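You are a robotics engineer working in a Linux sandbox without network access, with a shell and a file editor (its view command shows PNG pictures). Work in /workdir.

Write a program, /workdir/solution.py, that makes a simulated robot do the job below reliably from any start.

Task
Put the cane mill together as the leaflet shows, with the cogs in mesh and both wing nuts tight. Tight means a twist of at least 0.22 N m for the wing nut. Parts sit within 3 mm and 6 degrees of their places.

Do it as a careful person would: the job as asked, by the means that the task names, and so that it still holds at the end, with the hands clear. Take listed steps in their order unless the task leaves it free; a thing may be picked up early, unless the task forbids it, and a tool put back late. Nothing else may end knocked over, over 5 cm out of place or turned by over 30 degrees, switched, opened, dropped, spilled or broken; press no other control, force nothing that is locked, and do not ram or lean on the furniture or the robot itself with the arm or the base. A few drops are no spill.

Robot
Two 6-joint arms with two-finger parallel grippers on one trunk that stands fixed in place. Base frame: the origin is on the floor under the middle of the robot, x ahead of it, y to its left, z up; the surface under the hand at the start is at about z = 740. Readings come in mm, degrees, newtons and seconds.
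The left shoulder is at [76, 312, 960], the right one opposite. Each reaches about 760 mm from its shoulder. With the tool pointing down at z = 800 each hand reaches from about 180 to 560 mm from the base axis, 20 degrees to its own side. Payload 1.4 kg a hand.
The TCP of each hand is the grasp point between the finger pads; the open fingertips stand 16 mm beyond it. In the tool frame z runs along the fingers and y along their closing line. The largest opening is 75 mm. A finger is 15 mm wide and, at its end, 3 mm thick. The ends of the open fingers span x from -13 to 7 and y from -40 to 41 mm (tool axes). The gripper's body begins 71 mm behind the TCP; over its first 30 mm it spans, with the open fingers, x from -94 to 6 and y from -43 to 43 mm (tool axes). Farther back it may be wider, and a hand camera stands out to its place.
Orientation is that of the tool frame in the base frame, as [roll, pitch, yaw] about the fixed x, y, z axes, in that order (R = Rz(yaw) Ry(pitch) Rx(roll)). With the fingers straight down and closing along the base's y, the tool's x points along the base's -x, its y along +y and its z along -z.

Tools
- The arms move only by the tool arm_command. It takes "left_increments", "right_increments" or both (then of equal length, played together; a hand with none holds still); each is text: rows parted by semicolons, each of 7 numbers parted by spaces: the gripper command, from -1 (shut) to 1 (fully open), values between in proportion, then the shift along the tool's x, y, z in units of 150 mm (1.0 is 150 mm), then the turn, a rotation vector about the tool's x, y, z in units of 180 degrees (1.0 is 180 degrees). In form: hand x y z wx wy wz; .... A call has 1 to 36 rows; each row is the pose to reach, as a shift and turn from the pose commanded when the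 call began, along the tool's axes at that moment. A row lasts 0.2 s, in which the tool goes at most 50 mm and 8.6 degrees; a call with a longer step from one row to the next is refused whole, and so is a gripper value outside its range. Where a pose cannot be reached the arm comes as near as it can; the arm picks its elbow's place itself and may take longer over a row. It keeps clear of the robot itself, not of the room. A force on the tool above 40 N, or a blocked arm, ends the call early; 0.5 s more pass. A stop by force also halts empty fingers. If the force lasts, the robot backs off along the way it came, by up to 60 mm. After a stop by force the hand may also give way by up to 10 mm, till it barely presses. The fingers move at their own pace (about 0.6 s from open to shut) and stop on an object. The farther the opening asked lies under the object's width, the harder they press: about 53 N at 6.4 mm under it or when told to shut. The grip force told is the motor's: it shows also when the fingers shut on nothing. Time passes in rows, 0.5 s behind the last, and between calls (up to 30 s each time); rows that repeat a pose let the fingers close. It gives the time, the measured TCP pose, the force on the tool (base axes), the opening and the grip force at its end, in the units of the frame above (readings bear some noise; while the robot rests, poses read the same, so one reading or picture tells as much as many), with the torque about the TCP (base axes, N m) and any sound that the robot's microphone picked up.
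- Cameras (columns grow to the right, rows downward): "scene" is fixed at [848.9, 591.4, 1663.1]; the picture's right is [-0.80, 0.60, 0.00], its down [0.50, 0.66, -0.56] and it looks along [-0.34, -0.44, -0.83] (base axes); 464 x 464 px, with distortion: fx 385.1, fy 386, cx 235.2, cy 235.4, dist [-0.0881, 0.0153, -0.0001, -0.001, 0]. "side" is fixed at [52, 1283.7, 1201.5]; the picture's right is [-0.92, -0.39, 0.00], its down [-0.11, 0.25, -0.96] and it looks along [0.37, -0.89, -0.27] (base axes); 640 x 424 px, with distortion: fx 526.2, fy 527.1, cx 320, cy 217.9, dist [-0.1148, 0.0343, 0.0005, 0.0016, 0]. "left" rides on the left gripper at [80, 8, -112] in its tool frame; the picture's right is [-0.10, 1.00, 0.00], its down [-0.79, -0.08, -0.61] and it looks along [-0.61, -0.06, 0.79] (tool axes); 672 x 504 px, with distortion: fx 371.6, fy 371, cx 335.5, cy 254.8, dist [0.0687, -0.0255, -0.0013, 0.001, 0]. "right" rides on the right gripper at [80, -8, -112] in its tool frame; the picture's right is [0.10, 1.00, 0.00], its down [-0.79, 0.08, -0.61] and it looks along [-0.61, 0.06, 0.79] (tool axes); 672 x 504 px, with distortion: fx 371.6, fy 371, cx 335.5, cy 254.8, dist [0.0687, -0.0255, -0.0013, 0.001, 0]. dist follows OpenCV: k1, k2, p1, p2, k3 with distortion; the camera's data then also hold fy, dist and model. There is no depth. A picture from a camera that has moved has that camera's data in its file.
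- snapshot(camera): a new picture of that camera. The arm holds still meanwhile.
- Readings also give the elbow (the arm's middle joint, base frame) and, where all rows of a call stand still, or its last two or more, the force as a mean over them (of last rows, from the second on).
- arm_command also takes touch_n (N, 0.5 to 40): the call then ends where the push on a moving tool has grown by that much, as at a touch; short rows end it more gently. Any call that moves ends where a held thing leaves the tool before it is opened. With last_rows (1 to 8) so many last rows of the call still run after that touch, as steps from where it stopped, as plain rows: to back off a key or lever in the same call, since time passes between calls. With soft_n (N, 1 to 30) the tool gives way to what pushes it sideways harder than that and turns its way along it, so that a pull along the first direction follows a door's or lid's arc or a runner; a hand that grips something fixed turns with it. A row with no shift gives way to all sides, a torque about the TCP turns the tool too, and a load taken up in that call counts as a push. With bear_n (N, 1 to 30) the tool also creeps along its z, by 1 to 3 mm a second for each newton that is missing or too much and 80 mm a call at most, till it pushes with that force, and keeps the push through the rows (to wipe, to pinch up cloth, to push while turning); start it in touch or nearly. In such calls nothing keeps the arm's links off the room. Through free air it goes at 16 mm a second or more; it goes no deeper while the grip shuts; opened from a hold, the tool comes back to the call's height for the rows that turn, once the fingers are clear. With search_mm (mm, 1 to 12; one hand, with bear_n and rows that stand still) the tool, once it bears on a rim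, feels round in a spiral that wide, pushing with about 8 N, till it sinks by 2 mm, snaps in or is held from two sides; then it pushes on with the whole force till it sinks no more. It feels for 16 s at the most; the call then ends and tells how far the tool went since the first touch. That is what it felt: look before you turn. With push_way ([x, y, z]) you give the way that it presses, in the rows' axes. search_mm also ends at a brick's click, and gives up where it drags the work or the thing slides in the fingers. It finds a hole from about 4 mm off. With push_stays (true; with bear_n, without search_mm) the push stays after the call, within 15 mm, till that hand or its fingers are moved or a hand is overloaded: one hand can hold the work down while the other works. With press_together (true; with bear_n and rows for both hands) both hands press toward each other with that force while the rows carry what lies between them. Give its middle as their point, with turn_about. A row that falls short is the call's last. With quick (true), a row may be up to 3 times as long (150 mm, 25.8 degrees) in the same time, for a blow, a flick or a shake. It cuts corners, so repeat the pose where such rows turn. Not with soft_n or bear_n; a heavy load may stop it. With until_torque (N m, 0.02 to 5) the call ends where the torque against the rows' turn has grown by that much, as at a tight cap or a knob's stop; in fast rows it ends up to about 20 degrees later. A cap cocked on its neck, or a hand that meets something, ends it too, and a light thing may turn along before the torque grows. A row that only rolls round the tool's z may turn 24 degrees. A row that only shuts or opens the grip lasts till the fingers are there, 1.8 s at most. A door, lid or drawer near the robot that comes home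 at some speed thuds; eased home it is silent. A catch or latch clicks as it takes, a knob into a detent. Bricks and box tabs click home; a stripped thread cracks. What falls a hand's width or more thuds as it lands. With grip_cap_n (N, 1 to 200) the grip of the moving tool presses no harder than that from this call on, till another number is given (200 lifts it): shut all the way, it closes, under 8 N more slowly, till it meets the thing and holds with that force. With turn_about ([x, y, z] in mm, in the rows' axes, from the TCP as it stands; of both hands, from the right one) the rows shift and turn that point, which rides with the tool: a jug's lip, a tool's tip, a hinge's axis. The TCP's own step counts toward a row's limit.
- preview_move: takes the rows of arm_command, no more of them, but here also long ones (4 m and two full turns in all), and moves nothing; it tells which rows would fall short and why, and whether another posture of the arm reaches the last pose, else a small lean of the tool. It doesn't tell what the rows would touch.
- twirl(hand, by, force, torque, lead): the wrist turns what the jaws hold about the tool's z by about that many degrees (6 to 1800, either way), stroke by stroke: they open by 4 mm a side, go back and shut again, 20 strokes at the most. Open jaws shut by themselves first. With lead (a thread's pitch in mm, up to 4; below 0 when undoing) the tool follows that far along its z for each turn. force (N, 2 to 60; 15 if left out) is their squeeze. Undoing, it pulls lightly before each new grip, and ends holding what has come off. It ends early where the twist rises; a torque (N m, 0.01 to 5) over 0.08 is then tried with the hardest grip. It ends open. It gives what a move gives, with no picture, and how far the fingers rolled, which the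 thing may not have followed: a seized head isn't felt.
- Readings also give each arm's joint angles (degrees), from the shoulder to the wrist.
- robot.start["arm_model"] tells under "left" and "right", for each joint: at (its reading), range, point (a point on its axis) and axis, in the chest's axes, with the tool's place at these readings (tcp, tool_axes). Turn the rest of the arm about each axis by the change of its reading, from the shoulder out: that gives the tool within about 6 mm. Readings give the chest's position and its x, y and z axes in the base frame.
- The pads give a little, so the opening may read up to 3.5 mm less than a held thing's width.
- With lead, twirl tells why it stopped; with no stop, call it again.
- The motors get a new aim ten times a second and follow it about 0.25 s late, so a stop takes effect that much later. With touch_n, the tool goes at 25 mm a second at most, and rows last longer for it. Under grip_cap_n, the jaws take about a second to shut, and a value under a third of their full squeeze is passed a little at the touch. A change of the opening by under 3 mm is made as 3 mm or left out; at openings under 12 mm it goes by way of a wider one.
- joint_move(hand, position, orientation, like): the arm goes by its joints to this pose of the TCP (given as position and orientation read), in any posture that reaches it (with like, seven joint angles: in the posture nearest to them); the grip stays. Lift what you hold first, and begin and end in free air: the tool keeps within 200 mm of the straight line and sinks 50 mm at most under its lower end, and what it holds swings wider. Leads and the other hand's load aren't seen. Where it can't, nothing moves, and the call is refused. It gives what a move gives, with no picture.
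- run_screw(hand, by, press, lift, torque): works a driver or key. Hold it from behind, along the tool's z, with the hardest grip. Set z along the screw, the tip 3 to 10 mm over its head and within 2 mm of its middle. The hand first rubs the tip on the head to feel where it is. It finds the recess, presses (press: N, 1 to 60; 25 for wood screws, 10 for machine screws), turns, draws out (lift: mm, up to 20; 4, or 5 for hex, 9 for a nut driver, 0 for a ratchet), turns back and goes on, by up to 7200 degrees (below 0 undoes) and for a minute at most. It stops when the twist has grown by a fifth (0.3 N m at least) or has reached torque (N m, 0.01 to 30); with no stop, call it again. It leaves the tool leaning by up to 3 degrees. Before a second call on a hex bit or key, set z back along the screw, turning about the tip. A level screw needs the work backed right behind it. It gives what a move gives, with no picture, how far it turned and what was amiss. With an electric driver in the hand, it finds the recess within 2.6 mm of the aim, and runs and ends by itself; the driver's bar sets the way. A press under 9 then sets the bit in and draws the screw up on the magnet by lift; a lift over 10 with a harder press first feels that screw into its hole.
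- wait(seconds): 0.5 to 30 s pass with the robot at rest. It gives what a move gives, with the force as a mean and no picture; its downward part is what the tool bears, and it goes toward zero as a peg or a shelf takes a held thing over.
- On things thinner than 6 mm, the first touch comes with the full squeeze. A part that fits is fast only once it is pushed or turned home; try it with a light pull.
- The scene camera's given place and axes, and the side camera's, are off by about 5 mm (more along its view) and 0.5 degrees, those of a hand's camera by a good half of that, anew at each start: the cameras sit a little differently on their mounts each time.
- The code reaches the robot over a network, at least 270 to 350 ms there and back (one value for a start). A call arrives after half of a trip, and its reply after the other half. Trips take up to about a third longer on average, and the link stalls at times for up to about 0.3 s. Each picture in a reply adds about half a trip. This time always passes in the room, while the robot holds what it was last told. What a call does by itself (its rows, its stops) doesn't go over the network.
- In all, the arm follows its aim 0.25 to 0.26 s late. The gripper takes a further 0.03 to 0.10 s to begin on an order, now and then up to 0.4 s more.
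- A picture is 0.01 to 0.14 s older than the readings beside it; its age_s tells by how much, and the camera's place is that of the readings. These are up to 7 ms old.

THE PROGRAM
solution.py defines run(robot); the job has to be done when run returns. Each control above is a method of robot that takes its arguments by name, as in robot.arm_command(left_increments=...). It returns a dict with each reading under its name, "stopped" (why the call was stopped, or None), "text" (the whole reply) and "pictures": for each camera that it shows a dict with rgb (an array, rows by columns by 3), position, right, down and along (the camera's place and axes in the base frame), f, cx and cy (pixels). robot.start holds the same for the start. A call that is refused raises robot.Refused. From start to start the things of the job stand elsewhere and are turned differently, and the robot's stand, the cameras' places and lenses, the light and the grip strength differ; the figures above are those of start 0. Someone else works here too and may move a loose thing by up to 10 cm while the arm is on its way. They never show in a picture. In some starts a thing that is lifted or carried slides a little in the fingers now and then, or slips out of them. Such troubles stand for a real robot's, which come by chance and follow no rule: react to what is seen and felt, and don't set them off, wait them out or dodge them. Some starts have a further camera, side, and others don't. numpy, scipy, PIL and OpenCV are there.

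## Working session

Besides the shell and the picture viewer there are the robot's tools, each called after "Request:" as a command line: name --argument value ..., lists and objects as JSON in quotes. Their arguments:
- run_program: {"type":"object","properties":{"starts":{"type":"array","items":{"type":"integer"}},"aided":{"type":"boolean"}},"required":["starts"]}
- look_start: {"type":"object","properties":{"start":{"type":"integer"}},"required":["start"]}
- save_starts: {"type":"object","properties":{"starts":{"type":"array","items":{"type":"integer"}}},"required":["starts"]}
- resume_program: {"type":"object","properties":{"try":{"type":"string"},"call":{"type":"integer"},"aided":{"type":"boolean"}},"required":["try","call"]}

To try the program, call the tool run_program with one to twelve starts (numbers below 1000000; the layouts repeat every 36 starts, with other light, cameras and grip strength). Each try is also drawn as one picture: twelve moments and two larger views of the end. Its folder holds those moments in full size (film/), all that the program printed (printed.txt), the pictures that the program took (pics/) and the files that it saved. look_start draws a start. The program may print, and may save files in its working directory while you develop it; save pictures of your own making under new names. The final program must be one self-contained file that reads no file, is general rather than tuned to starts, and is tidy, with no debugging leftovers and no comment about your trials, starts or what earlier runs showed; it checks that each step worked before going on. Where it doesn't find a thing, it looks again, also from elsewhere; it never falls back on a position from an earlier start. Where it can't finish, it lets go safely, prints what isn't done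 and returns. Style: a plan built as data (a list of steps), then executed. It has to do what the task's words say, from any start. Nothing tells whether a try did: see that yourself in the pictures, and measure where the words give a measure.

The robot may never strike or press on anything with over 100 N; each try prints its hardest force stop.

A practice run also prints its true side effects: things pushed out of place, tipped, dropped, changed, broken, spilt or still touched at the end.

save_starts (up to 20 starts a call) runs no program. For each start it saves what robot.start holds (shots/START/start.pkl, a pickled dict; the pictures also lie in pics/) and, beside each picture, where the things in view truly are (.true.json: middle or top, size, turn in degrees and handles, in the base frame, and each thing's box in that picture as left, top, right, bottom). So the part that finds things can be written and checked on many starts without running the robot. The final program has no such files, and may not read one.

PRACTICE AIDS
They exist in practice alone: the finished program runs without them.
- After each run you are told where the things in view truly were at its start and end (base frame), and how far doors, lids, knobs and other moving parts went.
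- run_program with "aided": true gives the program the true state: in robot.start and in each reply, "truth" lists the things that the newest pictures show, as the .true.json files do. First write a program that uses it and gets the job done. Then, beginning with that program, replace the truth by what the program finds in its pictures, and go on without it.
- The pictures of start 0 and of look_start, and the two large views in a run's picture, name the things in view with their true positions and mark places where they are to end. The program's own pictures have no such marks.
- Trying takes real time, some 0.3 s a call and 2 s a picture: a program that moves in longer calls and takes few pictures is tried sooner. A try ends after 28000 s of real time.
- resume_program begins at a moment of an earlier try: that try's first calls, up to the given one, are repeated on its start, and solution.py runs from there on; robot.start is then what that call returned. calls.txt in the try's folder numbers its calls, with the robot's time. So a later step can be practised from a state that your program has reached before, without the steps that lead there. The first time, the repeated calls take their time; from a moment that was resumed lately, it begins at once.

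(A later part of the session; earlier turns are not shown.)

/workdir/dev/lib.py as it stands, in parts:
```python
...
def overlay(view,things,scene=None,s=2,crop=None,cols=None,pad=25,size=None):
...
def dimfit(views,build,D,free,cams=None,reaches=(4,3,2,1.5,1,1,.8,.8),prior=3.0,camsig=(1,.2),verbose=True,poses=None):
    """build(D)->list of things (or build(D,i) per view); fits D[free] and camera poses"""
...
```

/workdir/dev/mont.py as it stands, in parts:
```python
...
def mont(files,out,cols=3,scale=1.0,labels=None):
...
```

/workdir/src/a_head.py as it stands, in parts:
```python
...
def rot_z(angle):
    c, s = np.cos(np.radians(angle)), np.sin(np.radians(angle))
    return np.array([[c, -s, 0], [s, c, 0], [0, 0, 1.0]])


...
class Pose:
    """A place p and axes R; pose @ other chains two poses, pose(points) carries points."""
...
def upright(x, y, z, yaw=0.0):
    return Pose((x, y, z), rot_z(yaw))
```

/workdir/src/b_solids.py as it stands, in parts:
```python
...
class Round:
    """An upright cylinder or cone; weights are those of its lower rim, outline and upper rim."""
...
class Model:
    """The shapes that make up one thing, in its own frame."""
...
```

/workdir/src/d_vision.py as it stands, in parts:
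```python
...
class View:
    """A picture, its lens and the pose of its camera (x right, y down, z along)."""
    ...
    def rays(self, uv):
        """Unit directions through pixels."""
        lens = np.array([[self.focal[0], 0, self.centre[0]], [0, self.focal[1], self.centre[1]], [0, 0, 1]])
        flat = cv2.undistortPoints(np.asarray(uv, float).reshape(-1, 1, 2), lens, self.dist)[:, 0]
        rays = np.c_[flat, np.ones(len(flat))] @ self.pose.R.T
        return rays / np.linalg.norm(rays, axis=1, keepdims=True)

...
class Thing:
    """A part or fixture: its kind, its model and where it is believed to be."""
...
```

```bash
cd /workdir; cat dev/fitarm.py dev/fitbed.py dev/fitfinger.py; cat solution.py; cat shots/0/pics/*scene.true.json | head -60; ls shots/0 shots/0/pics
```

```text
import pickle,sys,numpy as np
from kin0 import *
from sba import camR
from scipy.optimize import least_squares
np.set_printoptions(suppress=True,linewidth=200,precision=2)
d=sys.argv[1];log=pickle.load(open(d+'/log.pkl','rb'));C,Rc,X=pickle.load(open(d+'/sba.pkl','rb'))
S=[];prev={}
for e in log:
    if e[0]=='move':
        h=e[1];q=ik(h,e[4][h+'_position'],R_of(e[4][h+'_orientation']))[0];qc=ik(h,e[2],e[3])[0]
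        dq=q-prev.get(h,q);prev[h]=q
    else:
        Rt=R_of(e[3][h+'_orientation']);pt=np.array(e[3][h+'_position'])
        S.append(dict(h=h,q=q,err=qc-q,dq=dq,mp=Rt.T@(e[2]['position']-pt),mR=Rt.T@camR(e[2])))
for h in SG:
    print(h,np.mean([s['mp'] for s in S if s['h']==h],0),np.std([s['mp'] for s in S if s['h']==h],0));np.set_printoptions(precision=4);print(np.mean([s['mR'] for s in S if s['h']==h],0));np.set_printoptions(precision=2)
def lev(h,q):
    p,R=fk(h,q);a=np.radians(q[1]);b=a+np.radians(q[2]);c=b+np.radians(q[3])
    e=264*np.sin(a);w=e+245*np.sin(b)-60*np.cos(b);hand=w+120*np.sin(c)
    return np.array([0,(0.7*e/2+0.8*(e+w)/2+1.5*hand)/1000,(0.8*(w-e)/2+1.5*(hand-e))/600,np.sin(c),np.sin(np.radians(q[4]-90)),0])
def model(x,s,use):
    h=s['h'];k=x[7:][:36] if h=='left' else x[43:]
    q=s['q']+k[:6]+use[0]*k[12:18]*lev(h,s['q'])+use[1]*k[18:24]*np.sign(s['dq'])
    g=G.copy();g[[0,1,2,4,5,7]]+=use[2]*k[24:30]
    p,R=fk(h,q,g)
    c=p+R@(s['mp']+k[6:9]);r=R@Rot.from_rotvec(k[9:12],degrees=True).as_matrix()@s['mR']
    B=Rot.from_rotvec(use[3]*k[30:33],degrees=True).as_matrix();o=np.array([60,300*SG[h],919])
    c=o+B@(c-o);r=B@r
    W=Rot.from_rotvec(x[3:6],degrees=True).as_matrix();o=np.array([450,0,1000])
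    return o+W@(c-o)*(1+x[6]/100)+x[:3],W@r
def res(x,use):
    out=[]
    for s,c,r in zip(S,C,Rc):
        a,b=model(x,s,use);out.append(np.r_[(c-a),Rot.from_matrix(r@b.T).as_rotvec(degrees=True)*5])
    return np.array(out)
for use in [(0,0,0,0),(1,0,0,0),(1,1,0,0),(1,1,1,0),(1,1,1,1)]:
    pr=np.r_[[.01]*7,np.tile(np.r_[[.05]*6,[.1]*3,[1]*3,[.1]*6,[.1]*6,[.2]*6,[.5]*6],2)]
    r=least_squares(lambda x:np.r_[res(x,use).ravel(),pr*x],np.zeros(79),loss='soft_l1',f_scale=0.7);e=res(r.x,use)
    print(use,'rms',e[:26].std(0)/[1,1,1,5,5,5],e[26:].std(0)/[1,1,1,5,5,5]);print(' gauge',r.x[:7])
    for k in (r.x[7:43],r.x[43:]):print('  off',k[:6],'mount',k[6:12],'sag',k[12:18],'bl',k[18:24],'G',k[24:33])
    if use==(1,1,0,0): pickle.dump(r.x,open(d+'/arm.pkl','wb'))
from lib import *
V=[]
for p,c,r in pickle.load(open('views5.pkl','rb')):
    v=View(p);v.pose=Pose(c,r);V.append(v)
def bed(D):
    S=[box((-D['xl'],D['xr']),(-D['yn'],D['yf']),(-D['h'],0),floor=-1,step=5)]
    S+=[Rim(D['hr'],0,(x*D['hs'],0)) for x in (-1,0,1)]+[Rim(D['sr'],0,(D['sx'],D['sy']),step=3)]
    for s in (-1,1):
        S+=[Round(D['rr'],20,D['rh'],(s*D['rx'],0),weights=(0,1,1),step=4)]
        S+=[Round(D['pr'],2,D['ph'],(D['px']+s*D['ps'],D['py']),weights=(0,1,1),step=2)]
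    return Model(*S)
def beam(D): return Model(box((-D['bl'],D['bl']),(-D['bw'],D['bw']),(0,D['bh']),floor=1,step=5),*[Rim(D['bhr'],D['bh'],(x*D['hs'],0)) for x in (-1,0,1)],*[Rim(D['brr'],D['bh'],(x*D['brx'],0)) for x in (-1,1)])
D=dict(x=519.5,y=42.5,z=774,yaw=-90.5,xl=145,xr=145,yn=82.4,yf=45.5,h=34,hr=10.3,hs=52,sr=22.6,sx=-47,sy=-53.5,rr=4,rh=115,rx=112,pr=3,ph=12,px=25.5,ps=23,py=-44,bx=402,by=-138,byaw=-2,bl=130,bw=22,bh=18,bhr=10.3,brr=4.6,brx=112)
def build(D): return [Thing('bed',upright(D['x'],D['y'],D['z'],D['yaw']),bed(D)),Thing('beam',upright(D['bx'],D['by'],740,D['byaw']),beam(D))]
if __name__=='__main__':
    U=V[:16]+V[26:42]
    dimfit(U,build,D,['x','y','z','yaw','bx','by','byaw'],reaches=(8,6,4,3,2),prior=10)
    dimfit(U,build,D,[k for k in D if k not in('h',)],cams=True,camsig=(.4,.06),reaches=(3,2,2,1.5,1,1,.8,.8))
    pickle.dump((D,[v.pose for v in V]),open('bed.pkl','wb'))
    mont([overlay(V[i],build(D),crop=(0,0,672,300),s=2.6) for i in (9,27)],'m1.png',1)
from lib import *
from kin0 import R_of
def mount(h):
    s=1 if h=='left' else -1
    R=np.array([[-0.0973*s,-0.7869,-0.6094],[0.9953,-0.077*s,-0.0596*s],[0,-0.6123,0.7906]]);u,_,v=np.linalg.svd(R)
    return Pose((80,8*s,-111.2),u@v)
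V=[];W=[]
for s in range(36):
    d=pickle.load(open(f'../shots/{s}/start.pkl','rb'))
    for h in('left','right'):
        v=View(d['pictures'][h]);v.pose=mount(h);v.h=h;V.append(v);W.append(75)
OUT=[(6.6,2.6,15),(6.7,7.3,-11.5),(6.9,9.6,-18.6),(7,14.8,-30.7),(7,23.5,-52)]
INN=[(-6,.6,14.5),(-12.9,.55,6.7),(-24.8,.9,-6.9),(-40,2,-24.1)]
D={}
for n,P in(('o',OUT),('i',INN)):
    for k,p in enumerate(P):
        for a,x in zip('xyz',p):D[f'{n}{k}{a}']=x
D.update(tx=6.6,tz=15.5)
def fing(D,w):
    S=[box((0,1),(0,1),(-500,-499),weight=0)]
    for s in(-1,1):
        for n,P in(('o',OUT),('i',INN)): S.append(Wire([(D[f'{n}{k}x'],s*(w/2+D[f'{n}{k}y']),D[f'{n}{k}z']) for k in range(len(P))]))
        S.append(Wire([(D['tx'],s*(w/2+.7),D['tz']),(D['tx'],s*(w/2+2.1),D['tz'])],weight=2))
    return Model(*S)
def build(D):
    c={w:[Thing('f',Pose(),fing(D,w))] for w in set(W)};return [c[w] for w in W]
dimfit(V,build,D,[],cams=True,camsig=(2.5,.1),reaches=(10,8,6,4,3,2,1.5,1))
P0=[v.pose for v in V]
for rep in range(2):
    for v in V: v.keep=v.pose
    E=np.array([v.pose.minus(mount(v.h)) for v in V]);print(E[0::2].mean(0),E[1::2].mean(0),E.std(0))
    dimfit(V,build,D,[k for k in D if k[-1]=='y' or k=='tz'],cams=True,camsig=(.3,.03),reaches=(1.5,1,1,.8),prior=1)
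E=np.array([v.pose.minus(mount(v.h)) for v in V]);print(E[0::2].mean(0),E[1::2].mean(0),E.std(0),E[:2])
T=build(D)
mont([overlay(V[i],T[i],crop=(120,180,560,400),s=2) for i in(0,1,5,8,14,23)],'m1.png',2)
import sys;sys.path.insert(0,'/workdir/dev')
from xp import *
def run(robot):
    B=Bot(robot)
    def hold(h,g):
        B.g[h]=g;B.play({h:[B.qc(h)]*4});print(g,B.last[h+'_width'],B.last[h+'_finger_force'])
    B.go({'left':([560,120,1000],ori(0,65)),'right':([500,-130,1010],ori(80,60))})
    B.snap('right','a')
    for g in (0.5,0,-0.5,-1,1):
        hold('left',g);B.snap('left',g)
        if g==-1:B.snap('right','b')
    for R in (ori(0,65,90),ori(0,65,-90),ori(-45,75,0),ori(-45,75,90)):
        print(ok('left',[560,120,1000],R))
        B.go({'left':([560,120,1000],R)});B.snap('right','c')
    B.go({'left':([420,400,900],ori(0,20)),'right':([400,-300,900],ori(0,10))})
    B.g['left']=-1;B.g['right']=-1
    for T in ({'left':([345,400,790],ori(0,20)),'right':([330,-240,790],ori(0,0))},{'left':([570,540,790],ori(25,45)),'right':([560,-470,790],ori(-15,35))}):
        B.go({h:(np.array(p)+[0,0,110],R) for h,(p,R) in T.items()});B.go(T)
        for dz in (25,35,45,55,65,75,85,95,80,65,50,35,0):
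            B.play({h:[ik(h,np.array(p)-[0,0,dz],R)[0]]*3 for h,(p,R) in T.items()},tag=('press',dz))
            if B.last['stopped']:break
        B.go({h:(np.array(p)+[0,0,110],R) for h,(p,R) in T.items()})
    B.save()
{"time_s": 0.0, "things": [{"name": "brass bush", "centre": [424.0, 310.0, 749.0], "size": [28.0, 28.0, 19.0], "yaw": -95.0, "tilt": 0, "foot_top_z": [740.0, 759.0], "box": [296, 272, 307, 283]}, {"name": "brass bush", "centre": [503.0, 356.0, 749.0], "size": [28.0, 28.0, 19.0], "yaw": -66.0, "tilt": 0, "foot_top_z": [740.0, 759.0], "box": [285, 302, 297, 314]}, {"name": "brass bush", "centre": [593.0, 312.0, 749.0], "size": [28.0, 28.0, 19.0], "yaw": -102.0, "tilt": 0, "foot_top_z": [740.0, 759.0], "box": [246, 310, 258, 321]}, {"name": "brass bush", "centre": [428.0, 407.0, 749.0], "size": [28.0, 28.0, 19.0], "yaw": -54.0, "tilt": 0, "foot_top_z": [740.0, 759.0], "box": [321, 300, 332, 312]}, {"name": "brass bush", "centre": [561.0, 418.0, 749.0], "size": [28.0, 28.0, 19.0], "yaw": -53.0, "tilt": 0, "foot_top_z": [740.0, 759.0], "box": [284, 334, 296, 347]}, {"name": "brass bush", "centre": [724.0, 419.0, 749.0], "size": [28.0, 28.0, 19.0], "yaw": -62.0, "tilt": 0, "foot_top_z": [740.0, 759.0], "box": [230, 376, 242, 390]}, {"name": "long drive roller", "centre": [486.0, 237.0, 819.0], "size": [58.0, 58.0, 147.0], "yaw": -94.0, "tilt": 0, "foot_top_z": [746.0, 893.0], "box": [256, 242, 280, 277]}, {"name": "side roller", "centre": [398.0, 244.0, 803.0], "size": [58.0, 58.0, 114.0], "yaw": -94.0, "tilt": 0, "foot_top_z": [746.0, 860.0], "box": [284, 231, 307, 261]}, {"name": "side roller", "centre": [574.0, 230.0, 803.0], "size": [58.0, 58.0, 114.0], "yaw": -94.0, "tilt": 0, "foot_top_z": [746.0, 860.0], "box": [226, 263, 250, 294]}, {"name": "mill post",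 "centre": [412.0, 520.0, 781.0], "size": [30.0, 30.0, 82.0], "yaw": -62.0, "tilt": 0, "foot_top_z": [740.0, 822.0], "box": [355, 318, 379, 346]}, {"name": "mill post", "centre": [661.0, 380.0, 781.0], "size": [30.0, 30.0, 82.0], "yaw": -91.0, "tilt": 0, "foot_top_z": [740.0, 822.0], "box": [239, 335, 257, 363]}, {"name": "green top beam", "centre": [410.0, -150.0, 749.0], "size": [260.0, 44.0, 18.0], "yaw": -3.0, "tilt": 0, "foot_top_z": [740.0, 758.0], "box": [167, 153, 244, 198]}, {"name": "cane guide", "centre": [688.0, -344.0, 771.0], "size": [66.0, 14.0, 62.0], "yaw": -65.0, "tilt": 0, "foot_top_z": [740.0, 802.0], "box": [87, 162, 112, 185]}, {"name": "juice strainer", "centre": [591.0, -345.0, 752.0], "size": [44.0, 44.0, 24.0], "yaw": -106.0, "tilt": 0, "foot_top_z": [740.0, 764.0], "box": [120, 156, 135, 171]}, {"name": "red crank", "centre": [611.0, -252.0, 761.0], "size": [141.0, 26.0, 43.0], "yaw": 12.0, "tilt": 0, "foot_top_z": [740.0, 783.0], "box": [117, 168, 155, 200]}, {"name": "crank grip", "centre": [464.0, -395.0, 763.0], "size": [26.0, 26.0, 46.0], "yaw": -118.0, "tilt": 0, "foot_top_z": [740.0, 786.0], "box": [148, 130, 157, 144]}]}shots/0:
pics
start.pkl

shots/0/pics:
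000_left.json
000_left.png
000_left.true.json
000_right.json
000_right.png
000_right.true.json
000_scene.json
000_scene.png
000_scene.true.json
000_side.json
000_side.png
000_side.true.json
```

View /workdir/start0/pics/000_scene.png

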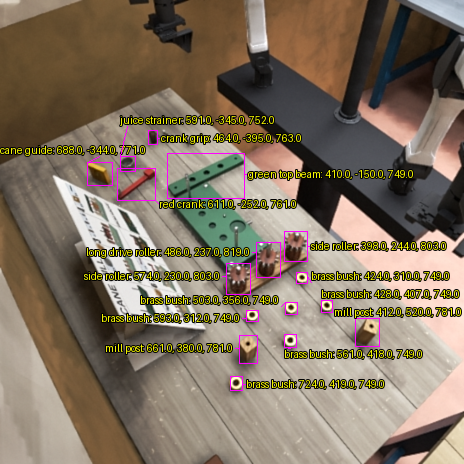

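```bash
cd /workdir/dev; cat mont.py; cat > t2.py <<'E'
from lib import *
V=pickle.load(open('views5.pkl','rb'))
ims=[]
for i,(p,c,r) in enumerate(V):
    im=cv2.resize(p['rgb'][:,:,::-1],(224,168),interpolation=cv2.INTER_AREA);cv2.putText(im,str(i),(3,15),0,.5,(0,255,255),1);ims.append(im)
mont(ims,'m1.png',8)
E
python t2.py
```

```text
import cv2,numpy as np,sys
def mont(files,out,cols=3,scale=1.0,labels=None):
    ims=[cv2.imread(f) if isinstance(f,str) else f for f in files]
    ims=[cv2.resize(i,None,fx=scale,fy=scale,interpolation=cv2.INTER_AREA if scale<1 else cv2.INTER_CUBIC) for i in ims]
    h=max(i.shape[0] for i in ims);w=max(i.shape[1] for i in ims)
    rows=(len(ims)+cols-1)//cols
    M=np.zeros((rows*h,cols*w,3),np.uint8)
    for k,i in enumerate(ims):
        i=i.copy()
        if labels: cv2.putText(i,str(labels[k]),(4,16),0,0.55,(0,255,255),2)
        M[k//cols*h:k//cols*h+i.shape[0],k%cols*w:k%cols*w+i.shape[1]]=i
    cv2.imwrite(out,M)
```

View /workdir/dev/m1.png

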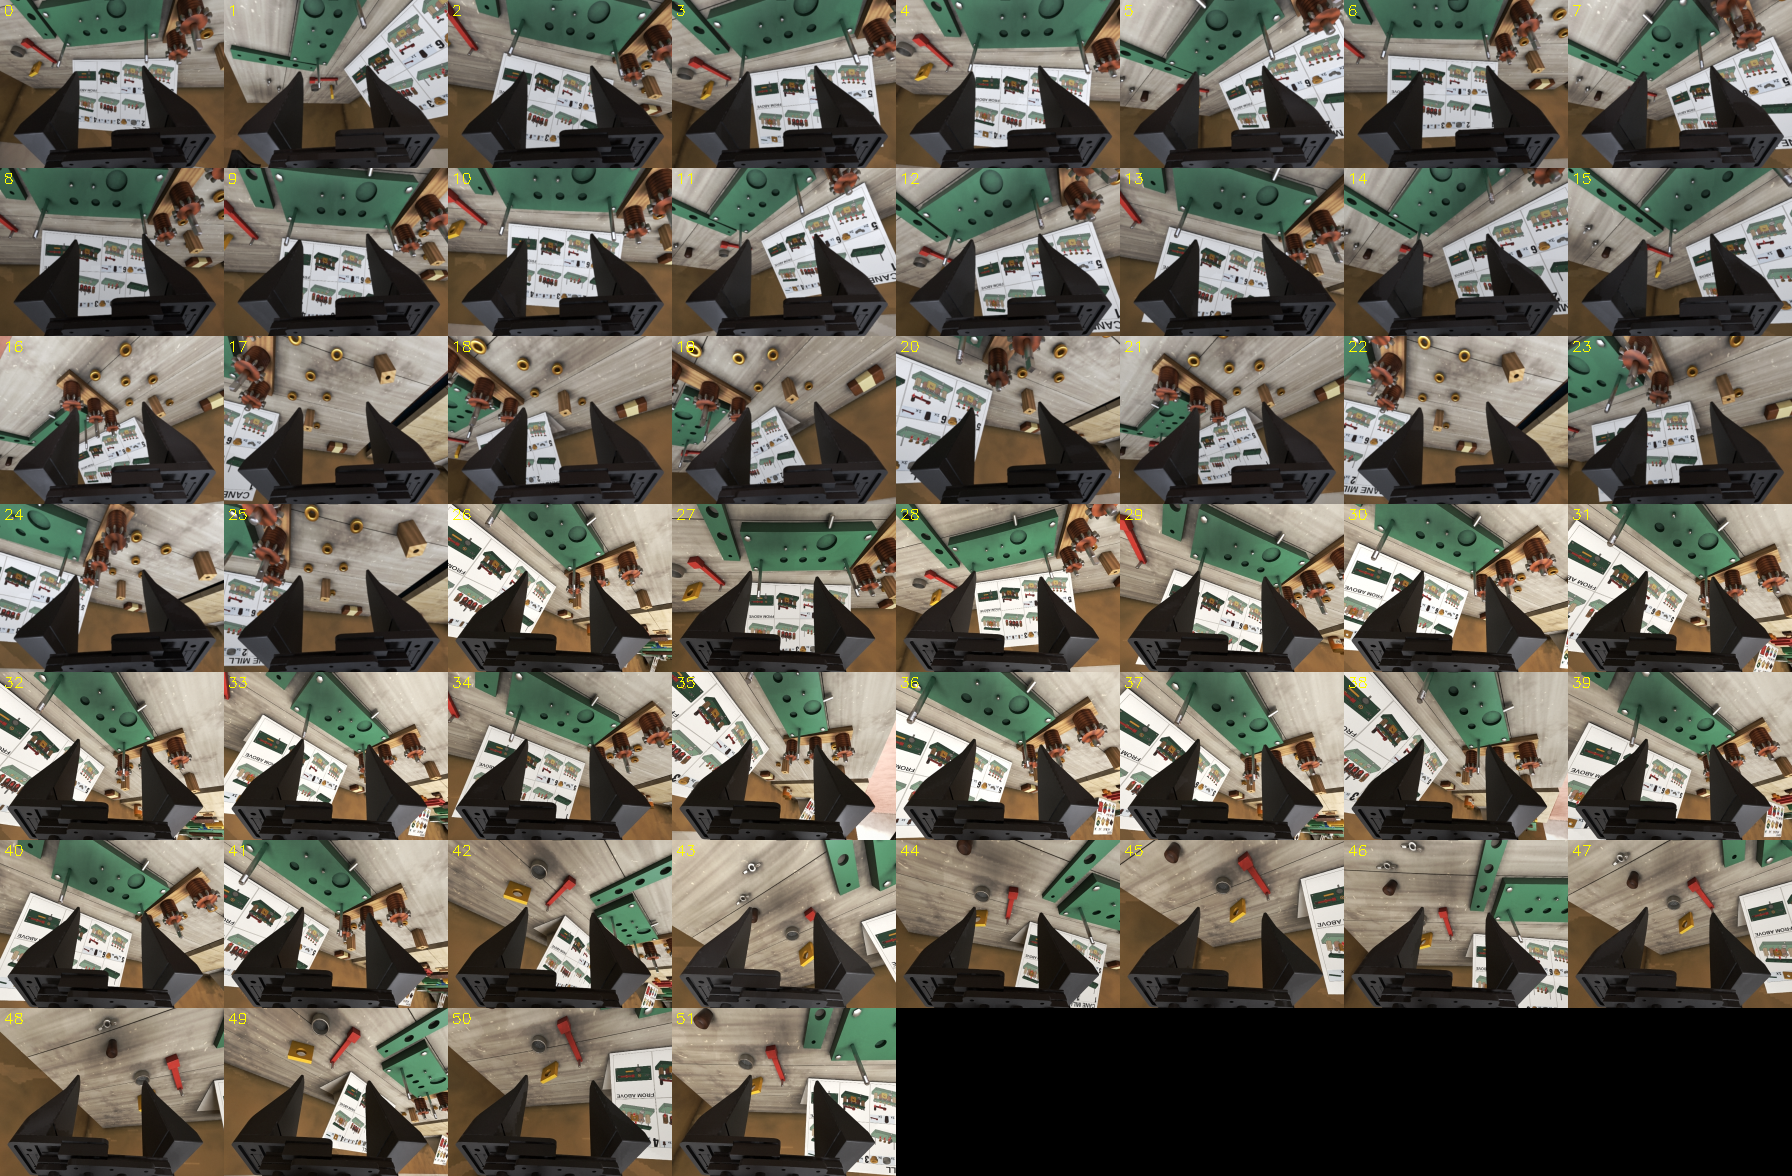

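```bash
cd /workdir/dev; cat > t2.py <<'E'
from lib import *
V=pickle.load(open('views5.pkl','rb'))
def crop(i,x0,y0,w,h,s):
    return cv2.resize(V[i][0]['rgb'][y0:y0+h,x0:x0+w,::-1],None,fx=s,fy=s,interpolation=cv2.INTER_CUBIC)
mont([crop(10,472,0,200,200,3),crop(13,472,60,200,200,3),crop(29,440,90,200,200,3),crop(49,190,0,200,200,3),crop(43,150,30,200,200,3),crop(22,380,0,200,200,3)],'m1.png',3)
E
python t2.py
```

```text
(no output)
```

View /workdir/dev/m1.png

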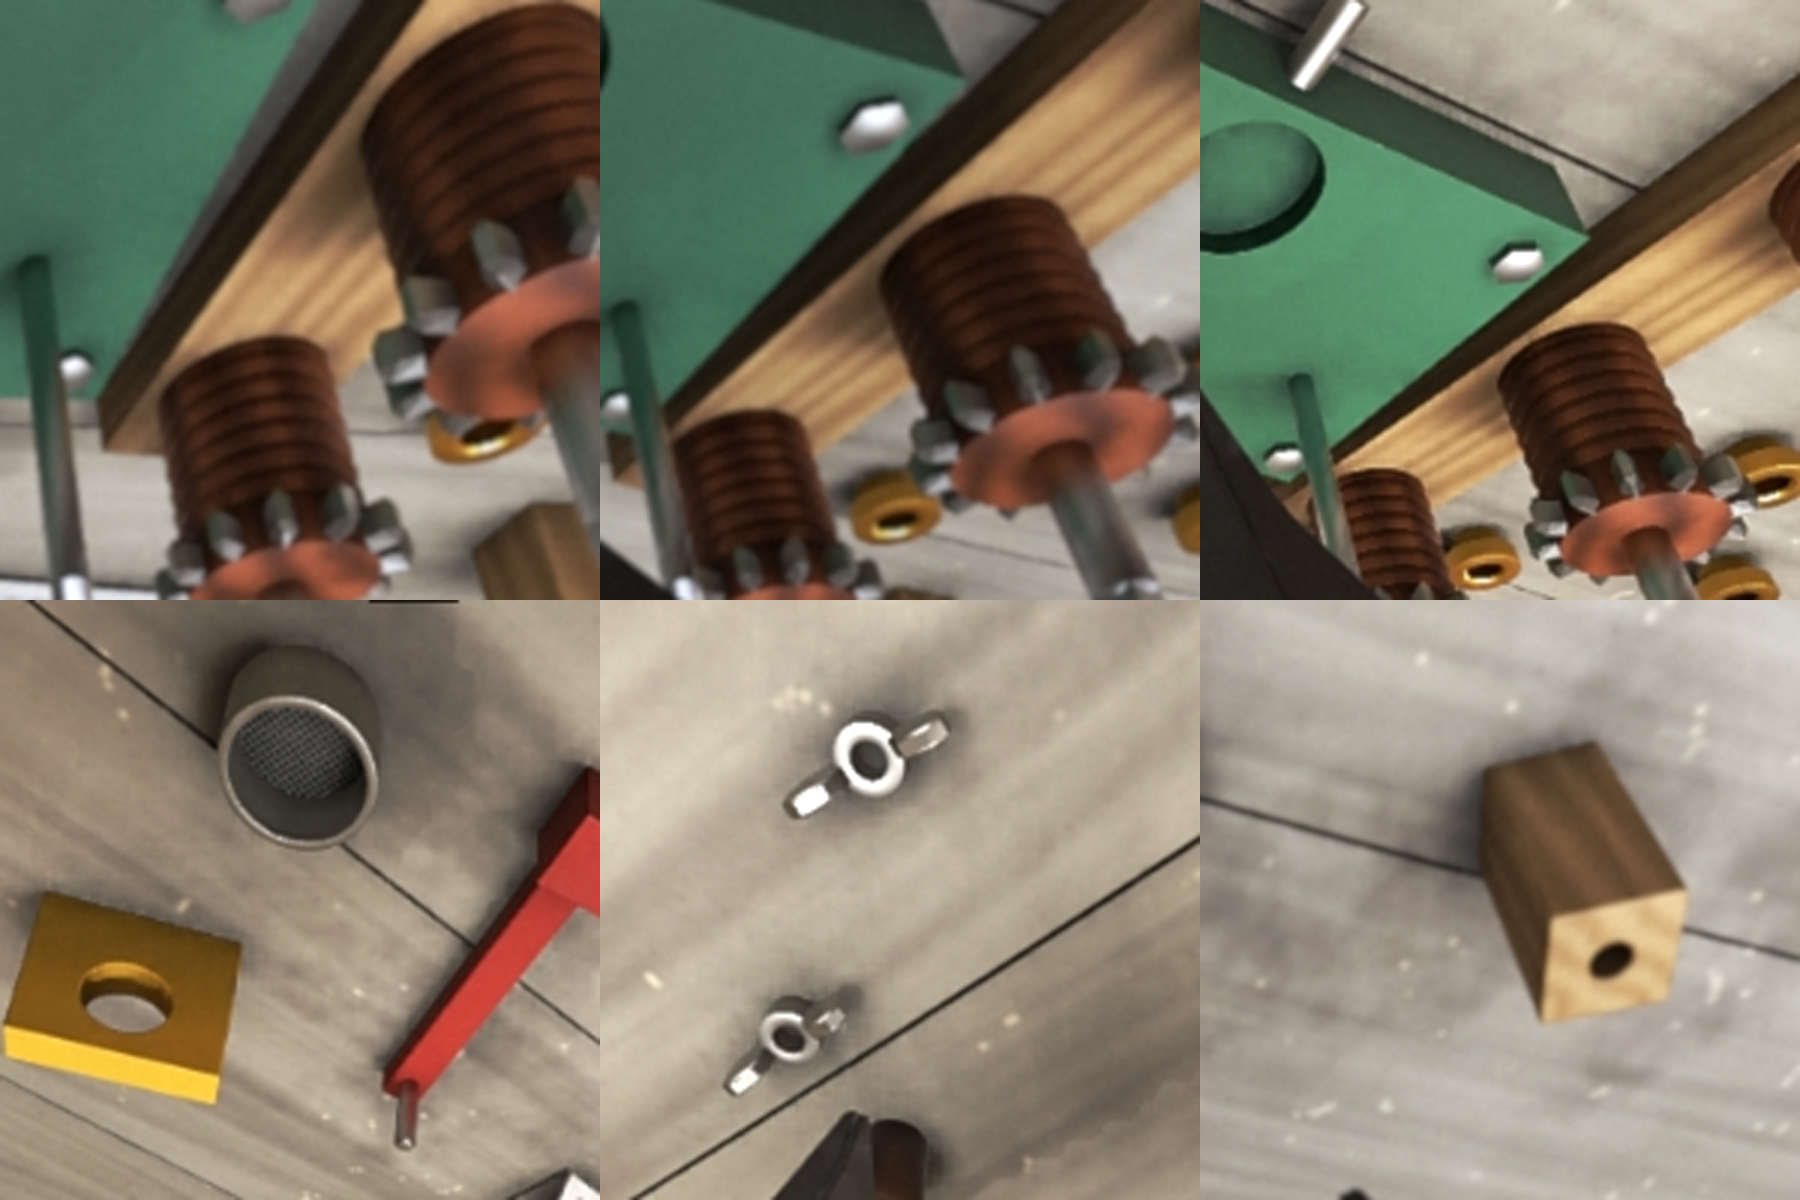

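```bash
cd /workdir/dev; cat > fitparts.py <<'E'
from lib import *
import json
Db,P=pickle.load(open('bed.pkl','rb'))
raw=pickle.load(open('views5.pkl','rb'))
truth=json.load(open('../shots/0/pics/000_scene.true.json'))['things']
V=[]
for (p,c,r),ps in zip(raw,P):
    v=View(p);v.pose=ps;V.append(v)
def bushm(D): return Model(Round(D['sr'],0,D['fz'],weights=(.5,1,0)),Round(D['fr'],D['fz'],D['h'],weights=(1,1,1)),Rim(D['br'],D['h'],weight=.5))
def postm(D): return Model(box((-D['pw'],D['pw']),(-D['pw'],D['pw']),(0,D['ph']),floor=1),Rim(D['phr'],D['ph']))
def T(x,y,a=1.1):
    p=rot_z(a)@vec(x-410,y+150,0)*1.006;return p[0]+Db['bx'],p[1]+Db['by']
D=dict(sr=10,fz=12,fr=14,h=19,br=7,pw=15,ph=82,phr=4.6)
items=[]
for i,t in enumerate(truth):
    if t['name'] in('brass bush','mill post'):
        D[f'x{i}'],D[f'y{i}']=T(*t['centre'][:2]);D[f'a{i}']=t['yaw']+1.1;items.append((i,t['name']))
def build(D):
    b,p=bushm(D),postm(D)
    return [Thing(n,upright(D[f'x{i}'],D[f'y{i}'],740,D[f'a{i}']),b if 'bush' in n else p) for i,n in items]
U=[V[i] for i in(16,17,18,19,22,24,25)]
pos=[k for k in D if k[0] in'xya' and k[1].isdigit()]
dimfit(U,build,D,pos,reaches=(6,4,3,2),prior=5,verbose=False)
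dimfit(U,build,D,list(D),reaches=(2,1.5,1,1,.8),cams=True,camsig=(.3,.05))
A=np.array([[D[f'x{i}'],D[f'y{i}']] for i,n in items]+[[Db['bx'],Db['by']]]);B=np.array([truth[i]['centre'][:2] for i,n in items]+[[410,-150]])
a=A@[1,1j];b=B@[1,1j];k=np.linalg.lstsq(np.c_[a,np.ones(len(a))],b,rcond=None)[0];print(abs(k[0]),np.degrees(np.angle(k[0])),k[1],(a*k[0]+k[1]-b))
out=[]
for v,(p,c,r) in zip(V,raw):
    R=rot_z(np.degrees(np.angle(k[0])));q=R@(v.pose.p-[0,0,740])*abs(k[0])+[k[1].real,k[1].imag,740]
    out.append((p,Pose(q,R@v.pose.R).p,R@v.pose.R))
pickle.dump(out,open('views5t.pkl','wb'))
print('bed',(Db['x']+1j*Db['y'])*k[0]+k[1],Db['yaw']+np.degrees(np.angle(k[0])),Db)
mont([overlay(V[i],build(D),crop=(150,0,600,250),s=2) for i in (17,25,19,22)],'m1.png',2)
E
python fitparts.py
```

```text
med|res| 0.783 sr=9.72(0.27) fz=11.97(0.48) fr=14.09(0.10) h=19.19(0.36) br=7.22(0.11) pw=15.07(0.11) ph=82.25(0.42) phr=5.03(0.19) x0=409.97(0.26) y0=329.74(0.29) a0=-93.90(3.00) x1=488.74(0.32) y1=375.97(0.26) a1=-64.90(3.00) x2=581.29(0.38) y2=333.02(0.25) a2=-100.90(3.00) x3=411.66(0.26) y3=426.82(0.25) a3=-52.90(3.00) x4=546.39(0.37) y4=438.30(0.26) a4=-51.90(3.00) x5=710.43(0.60) y5=443.59(0.35) a5=-60.90(3.00) x9=393.19(0.31) y9=538.81(0.41) a9=-65.79(0.40) x10=643.66(0.54) y10=402.71(0.23) a10=-91.41(0.50)
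0.9942367381290624 -1.0984440224278103 (10.320865331054856-8.412764240709155j) [ 0.13+1.56j  0.32+0.01j  1.5 -0.45j -0.34+1.03j  0.82-1.13j  0.98-0.j   -0.56-0.3j  -3.17-0.37j  0.32-0.34j]
bed (524.9607794461925+23.460741895493406j) -91.70227239474939 {'x': np.float64(516.9134233845325), 'y': np.float64(41.975360473988964), 'z': np.float64(773.8686382947121), 'yaw': np.float64(-90.60382837232157), 'xl': np.float64(146.0949436730924), 'xr': np.float64(145.88306892677673), 'yn': np.float64(82.50650822165997), 'yf': np.float64(46.34064203289262), 'h': 34, 'hr': np.float64(10.306987256903948), 'hs': np.float64(52.339628210204324), 'sr': np.float64(22.76139572336034), 'sx': np.float64(-46.26135694260011), 'sy': np.float64(-54.46158845334888), 'rr': np.float64(3.903660156828426), 'rh': np.float64(113.9788573471183), 'rx': np.float64(112.78679332732382), 'pr': np.float64(1.8328815031983048), 'ph': np.float64(9.025394236844361), 'px': np.float64(25.946454454948544), 'ps': np.float64(23.138487688672445), 'py': np.float64(-44.18302885827298), 'bx': np.float64(404.9765031434625), 'by': np.float64(-135.01530782267935), 'byaw': np.float64(-3.663237378424574), 'bl': np.float64(130.732321280411), 'bw': np.float64(22.144562262854787), 'bh': np.float64(17.788552107195873), 'bhr': np.float64(9.645624573484213), 'brr': np.float64(9.170282577552925), 'brx': np.float64(110.88277193153786)}
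```

View /workdir/dev/m1.png

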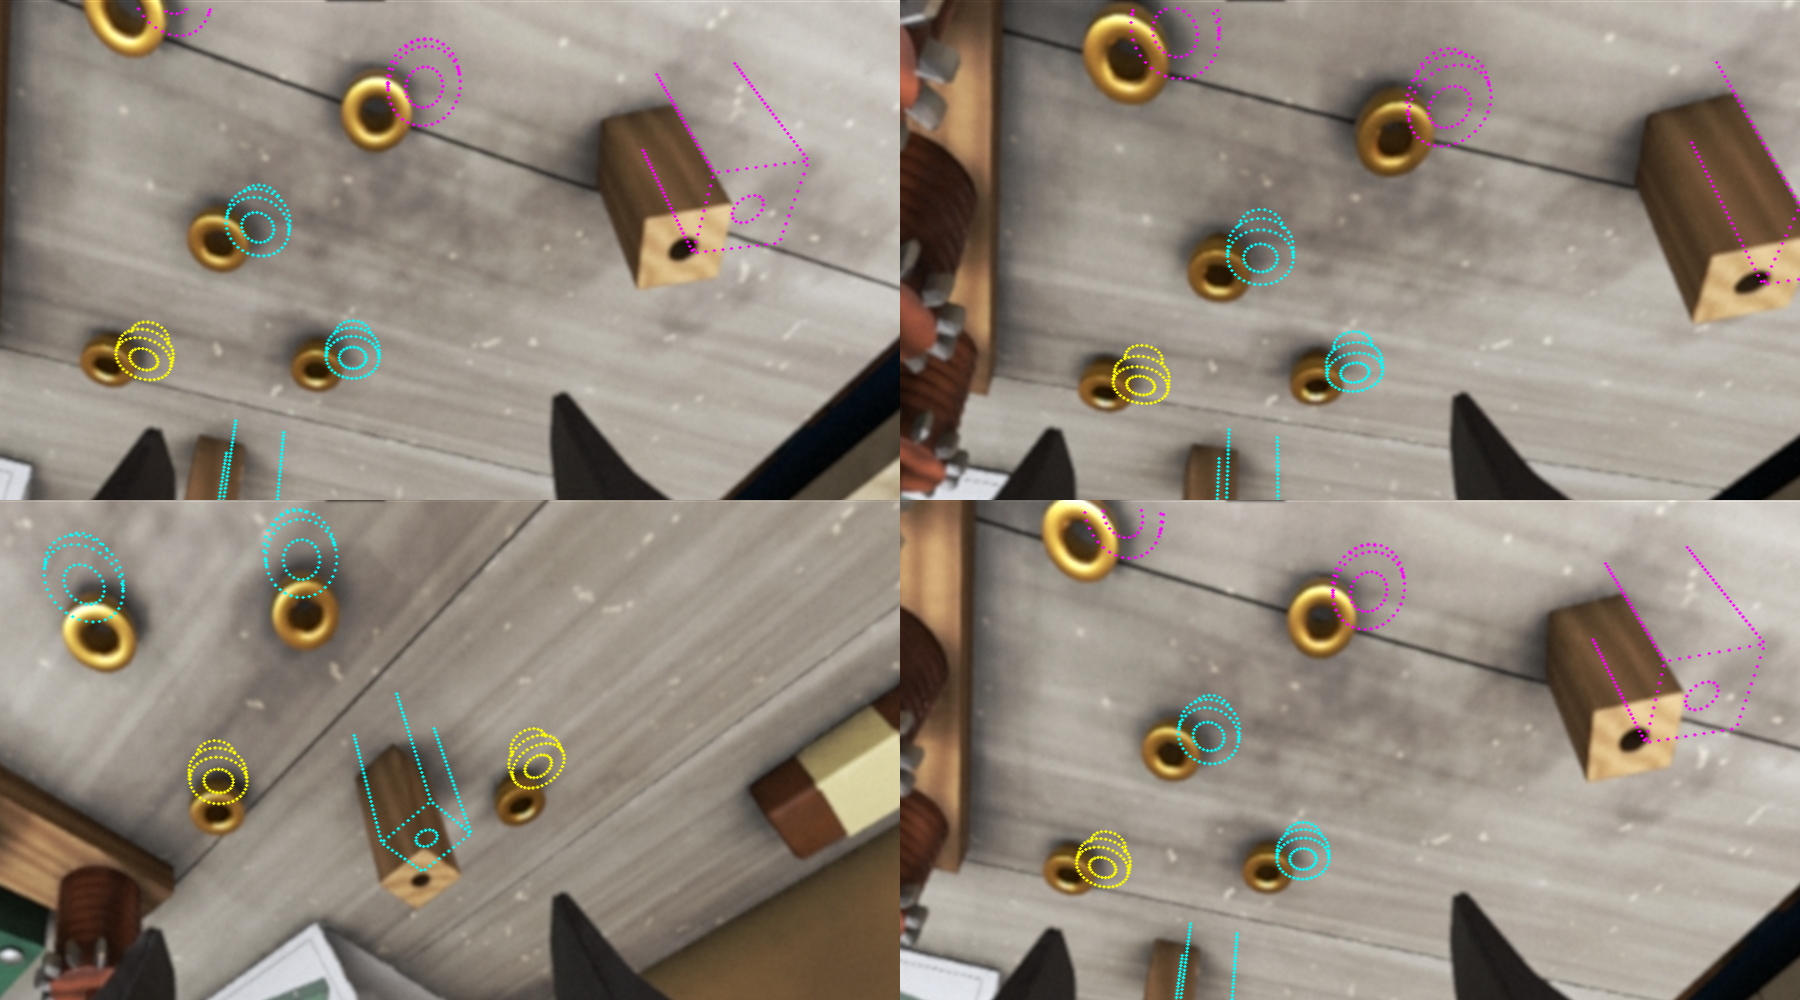

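```bash
cd /workdir/dev; cat frame5.py; cat sba.py | head -80
```

```text
import pickle,numpy as np,cv2
from kin0 import *
from sba import K_of
np.set_printoptions(suppress=True,linewidth=200,precision=2)
d='../runs/005_start0';L=[e for e in pickle.load(open(d+'/log.pkl','rb')) if e[0]=='snap'];C,R,X=pickle.load(open(d+'/sba.pkl','rb'))
m=(abs(X[:,2]-745)<25)&(X[:,0]>300)&(X[:,0]<900);P=X[m];w=np.ones(len(P))
A=np.c_[P[:,:2]-[500,0],np.ones(len(P))]
for s in (10,5,3,2,1,1,.7,.7):
    k=np.linalg.lstsq(A*w[:,None],P[:,2]*w,rcond=None)[0];r=A@k-P[:,2];w=1/(1+(r/s)**2)
print(k,(abs(r)<1).sum(),len(P))
n=np.array([-k[0],-k[1],1]);n/=np.linalg.norm(n);W=Rot.from_rotvec(np.cross(n,[0,0,1])).as_matrix();o=np.array([500,0,k[2]])
C=(C-o)@W.T+[500,0,740];R=W@R
pickle.dump([(e[2],c,r) for e,c,r in zip(L,C,R)],open('views5.pkl','wb'))
def ortho(i,z,x0,x1,y0,y1,s):
    p=L[i][2];xs=np.arange(x1,x0,-1/s);ys=np.arange(y1,y0,-1/s);Y,Xx=np.meshgrid(ys,xs)
    Pc=(np.stack([Xx,Y,np.full_like(Y,z)],-1).reshape(-1,3)-C[i])@R[i]
    uv=cv2.projectPoints(Pc,np.zeros(3),np.zeros(3),*K_of(p))[0].reshape(*Y.shape,2).astype(np.float32)
    return cv2.remap(p['rgb'][:,:,::-1],uv[...,0],uv[...,1],cv2.INTER_CUBIC)
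if __name__=='__main__':
  for z in range(760,780,2):
    ims=[ortho(i,z,430,540,-60,160,1)[:,:,1].astype(float) for i in (2,9,27,13)]
    ims=[i-cv2.GaussianBlur(i,(0,0),4) for i in ims];print(z,np.mean(np.std(ims,0)).round(2),end='; ')
  from mont import mont
  mont([ortho(i,770,380,580,-120,220,3) for i in (9,27)],'m1.png',1)
import pickle,sys,cv2,numpy as np,itertools
from kin0 import *
from scipy.sparse import lil_matrix,coo_matrix
from scipy.sparse.linalg import spsolve
def K_of(p): return np.array([[p['f'],0,p['cx']],[0,p['fy'],p['cy']],[0,0,1]]),np.array(p['dist'],float)
def camR(p):
    R=np.array([p['right'],p['down'],p['along']]).T;u,_,v=np.linalg.svd(R);return u@v
def sba(L):
    sift=cv2.SIFT_create(contrastThreshold=0.015);F=[]
    for e in L:
        g=cv2.cvtColor(e[2]['rgb'],cv2.COLOR_RGB2GRAY)
        m=np.zeros_like(g);m[:195]=255;m[:385,245:425]=255
        for y in range(195,385): 
            m[y,:max(0,int(205-(y-195)*1.05))]=255;m[y,int(455+(y-195)*1.1):]=255
        k,d=sift.detectAndCompute(cv2.resize(g,None,fx=1,fy=1),m)
        uv=np.array([x.pt for x in k])-0.25
        n=cv2.undistortPoints(uv[:,None],*K_of(e[2]))[:,0]
        F.append((n,d))
    bf=cv2.BFMatcher();par={}
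    def find(a):
        while par.setdefault(a,a)!=a:a=par[a]
        return a
    for i,j in itertools.combinations(range(len(L)),2):
        m=[a for a,b in bf.knnMatch(F[i][1],F[j][1],k=2) if a.distance<0.7*b.distance]
        if len(m)<20:continue
        a=F[i][0][[x.queryIdx for x in m]];b=F[j][0][[x.trainIdx for x in m]]
        E,inl=cv2.findEssentialMat(a,b,np.eye(3),cv2.USAC_MAGSAC,0.999,1.0/371)
        if inl is None or inl.sum()<18:continue
        for x,o in zip(m,inl[:,0]):
            if o: par[find((i,x.queryIdx))]=find((j,x.trainIdx))
    T={}
    for a in list(par):T.setdefault(find(a),[]).append(a)
    T=[t for t in T.values() if len(t)>=3 and len({a[0] for a in t})==len(t)]
    C=np.array([e[2]['position'] for e in L],float);R=np.array([camR(e[2]) for e in L]);C0=C.copy();R0=R.copy()
    X=[];obs=[]
    for t in T:
        A=np.zeros((3,3));b=np.zeros(3);ds=[]
        for i,k in t:
            d=R[i]@np.r_[F[i][0][k],1];d/=np.linalg.norm(d);M=np.eye(3)-np.outer(d,d);A+=M;b+=M@C[i];ds.append(d)
        if np.linalg.eigvalsh(A)[0]<0.01:continue
        x=np.linalg.solve(A,b)
        if min((x-C[i])@d for (i,k),d in zip(t,ds))<80:continue
        for i,k in t:obs.append((i,len(X),*F[i][0][k]))
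        X.append(x)
    X=np.array(X);obs=np.array(obs);ci=obs[:,0].astype(int);pi=obs[:,1].astype(int);n=len(L)
    print(len(X),len(obs),np.bincount(ci))
    for it in range(45):
        sc=max(0.4,20*0.8**it)
        D=X[pi]-C[ci];Pc=np.einsum('nji,nj->ni',R[ci],D);z=np.maximum(Pc[:,2],30)
        r=(Pc[:,:2]/z[:,None]-obs[:,2:])*371
        J=np.zeros((len(r),2,3));J[:,0,0]=J[:,1,1]=371/z;J[:,:,2]=-371*Pc[:,:2]/z[:,None]**2
        JX=np.einsum('nak,njk->naj',J,R[ci]);JW=np.cross(JX,D[:,None,:])
        w=np.sqrt(1/(1+(r**2).sum(1)/sc**2)**2)/0.3
        rows=np.repeat(np.arange(2*len(r)),9);cols=np.repeat(np.c_[ci[:,None]*6+np.arange(6),6*n+pi[:,None]*3+np.arange(3)],2,0).ravel()
        Jm=coo_matrix(((np.concatenate([-JX,JW,JX],2)*w[:,None,None]).ravel(),(rows,cols)),shape=(2*len(r),6*n+3*len(X))).tocsr()
        H=(Jm.T@Jm).tolil();g=Jm.T@(r*w[:,None]).ravel()
        pw=np.r_[np.tile([1/10**2]*3+[1/0.06**2]*3,n),np.full(3*len(X),1e-4)]
        e0=np.r_[np.c_[C-C0,Rot.from_matrix(R@R0.transpose(0,2,1)).as_rotvec()].ravel(),np.zeros(3*len(X))]
        H.setdiag(H.diagonal()+pw);d=-spsolve(H.tocsc(),g+pw*e0)
        dc=d[:6*n].reshape(n,6);C+=dc[:,:3];R=Rot.from_rotvec(dc[:,3:]).as_matrix()@R;X+=d[6*n:].reshape(-1,3)
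    e=np.linalg.norm(r,axis=1);print('med',np.median(e),(e<1).mean(),np.bincount(ci[e<1]))
    return C,R,X[[k for k in range(len(X)) if np.max(e[pi==k])<1]]
if __name__=='__main__':
    d=sys.argv[1];L=[e for e in pickle.load(open(d+'/log.pkl','rb')) if e[0]=='snap']
    C,R,X=sba(L);pickle.dump((C,R,X),open(d+'/sba.pkl','wb'))
    for e,c,r in zip(L,C,R):
        h=e[1];Rt=R_of(e[3][h+'_orientation']);pt=np.array(e[3][h+'_position']);r0=camR(e[2])
        dR=r@r0.T;tcp=c+dR@(pt-e[2]['position'])
        print(h[0],np.round(np.delete(e[3][h+'_joint angles'],2)),'dTCP',np.round(tcp-pt,1),'rot(tool)',np.round(Rt.T@Rot.from_matrix(dR).as_rotvec(degrees=True),2))
```

```bash
cd /workdir/dev; cat > t2.py <<'E'
from lib import *
Db,P=pickle.load(open('bed.pkl','rb'))
raw=pickle.load(open('views5.pkl','rb'))
V=[]
for (p,c,r),ps in zip(raw,P):
    v=View(p);v.pose=ps;V.append(v)
def tri(obs):
    A=np.zeros((3,3));b=np.zeros(3)
    for i,(u,w) in obs:
        d=V[i].rays([(u/2+150,w/2)])[0];M=np.eye(3)-np.outer(d,d);A+=M;b+=M@V[i].pose.p
    return np.linalg.solve(A,b)
print(tri([(17,(376,115)),(25,(495,139)),(19,(304,118)),(22,(421,122))]))
print(tri([(17,(218,242)),(25,(319,273)),(22,(270,254))]))
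print(tri([(17,(103,364)),(25,(203,390)),(19,(218,315)),(22,(167,374))]))
print(tri([(17,(683,248)),(25,(850,282)),(22,(732,240))]))
E
python t2.py
```

```text
[477.41 422.07 722.15]
[504.61 360.19 754.76]
[595.46 313.21 754.81]
[413.14 526.68 821.93]
```

```bash
cd /workdir/dev; sed -i 's/    p=rot_z(a)@vec(x-410,y+150,0)\*1.006;return .*/    return x+1.5,y*1.006+1.5/; s/+1.1;items/;items/; s/+\[\[Db\[.bx.\],Db\[.by.\]\]\]//; s/+\[\[410,-150\]\]//' fitparts.py; python fitparts.py | cut -c1-900
```

```text
med|res| 0.325 sr=9.77(0.13) fz=10.25(0.24) fr=13.87(0.02) h=18.07(0.22) br=6.84(0.05) pw=14.70(0.02) ph=81.97(0.22) phr=4.43(0.06) x0=423.72(0.21) y0=314.29(0.18) a0=-95.00(3.00) x1=503.49(0.22) y1=360.39(0.17) a1=-66.01(3.00) x2=593.31(0.29) y2=315.19(0.19) a2=-102.02(3.00) x3=427.66(0.18) y3=412.75(0.16) a3=-53.98(3.00) x4=562.24(0.26) y4=422.74(0.17) a4=-53.00(3.00) x5=726.94(0.41) y5=421.37(0.21) a5=-62.01(3.00) x9=413.13(0.19) y9=526.79(0.22) a9=-60.48(0.25) x10=662.26(0.35) y10=382.55(0.18) a10=-91.68(0.20)
0.9917055783604506 0.5895561848045243 (7.682432048758272-6.4657016121055495j) [ 0.66-0.48j  0.29+0.05j -0.17+0.15j -0.44+0.2j  -0.08+0.48j  0.25-0.19j -0.01+0.14j -0.49-0.35j]
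bed (519.8528962323859+40.43396598138737j) -90.01427218751705 {'x': np.float64(516.9134233845325), 'y': np.float64(41.975360473988964), 'z': np.float64(773.8686382947121), 'yaw': np.float64(-90.60382837232157), 'xl': np.float64(146.0949436730924), 'xr': np.float64(145.88306892677673), 'yn': np.float64(82.50650822165997), 'yf': np.float64(46.34064203289262), 'h': 34, 'hr': np.float64(10.306987256903948), 'hs': np.float64(52.339628210204324), 'sr': np.float64(22.76139572336034), 'sx': np.float64(-46.26135694260011), 'sy': np.float64(-54.46158845334888), 'rr': np.float64(3.903660156828426), 'rh': np.float64(113.9788573471183), 'rx': np.float64(112.78679332732382), 'pr': np.float64(1.8328815031983048), 'ph': np.float64(9.025394236844361), 'px': np.float64(25.946454454948544), 'ps': np.float64(23.138487688672445), 'py': np.float64(-44.18302885827298), 'bx': np.float64(404.9765031434625), 'by'
```

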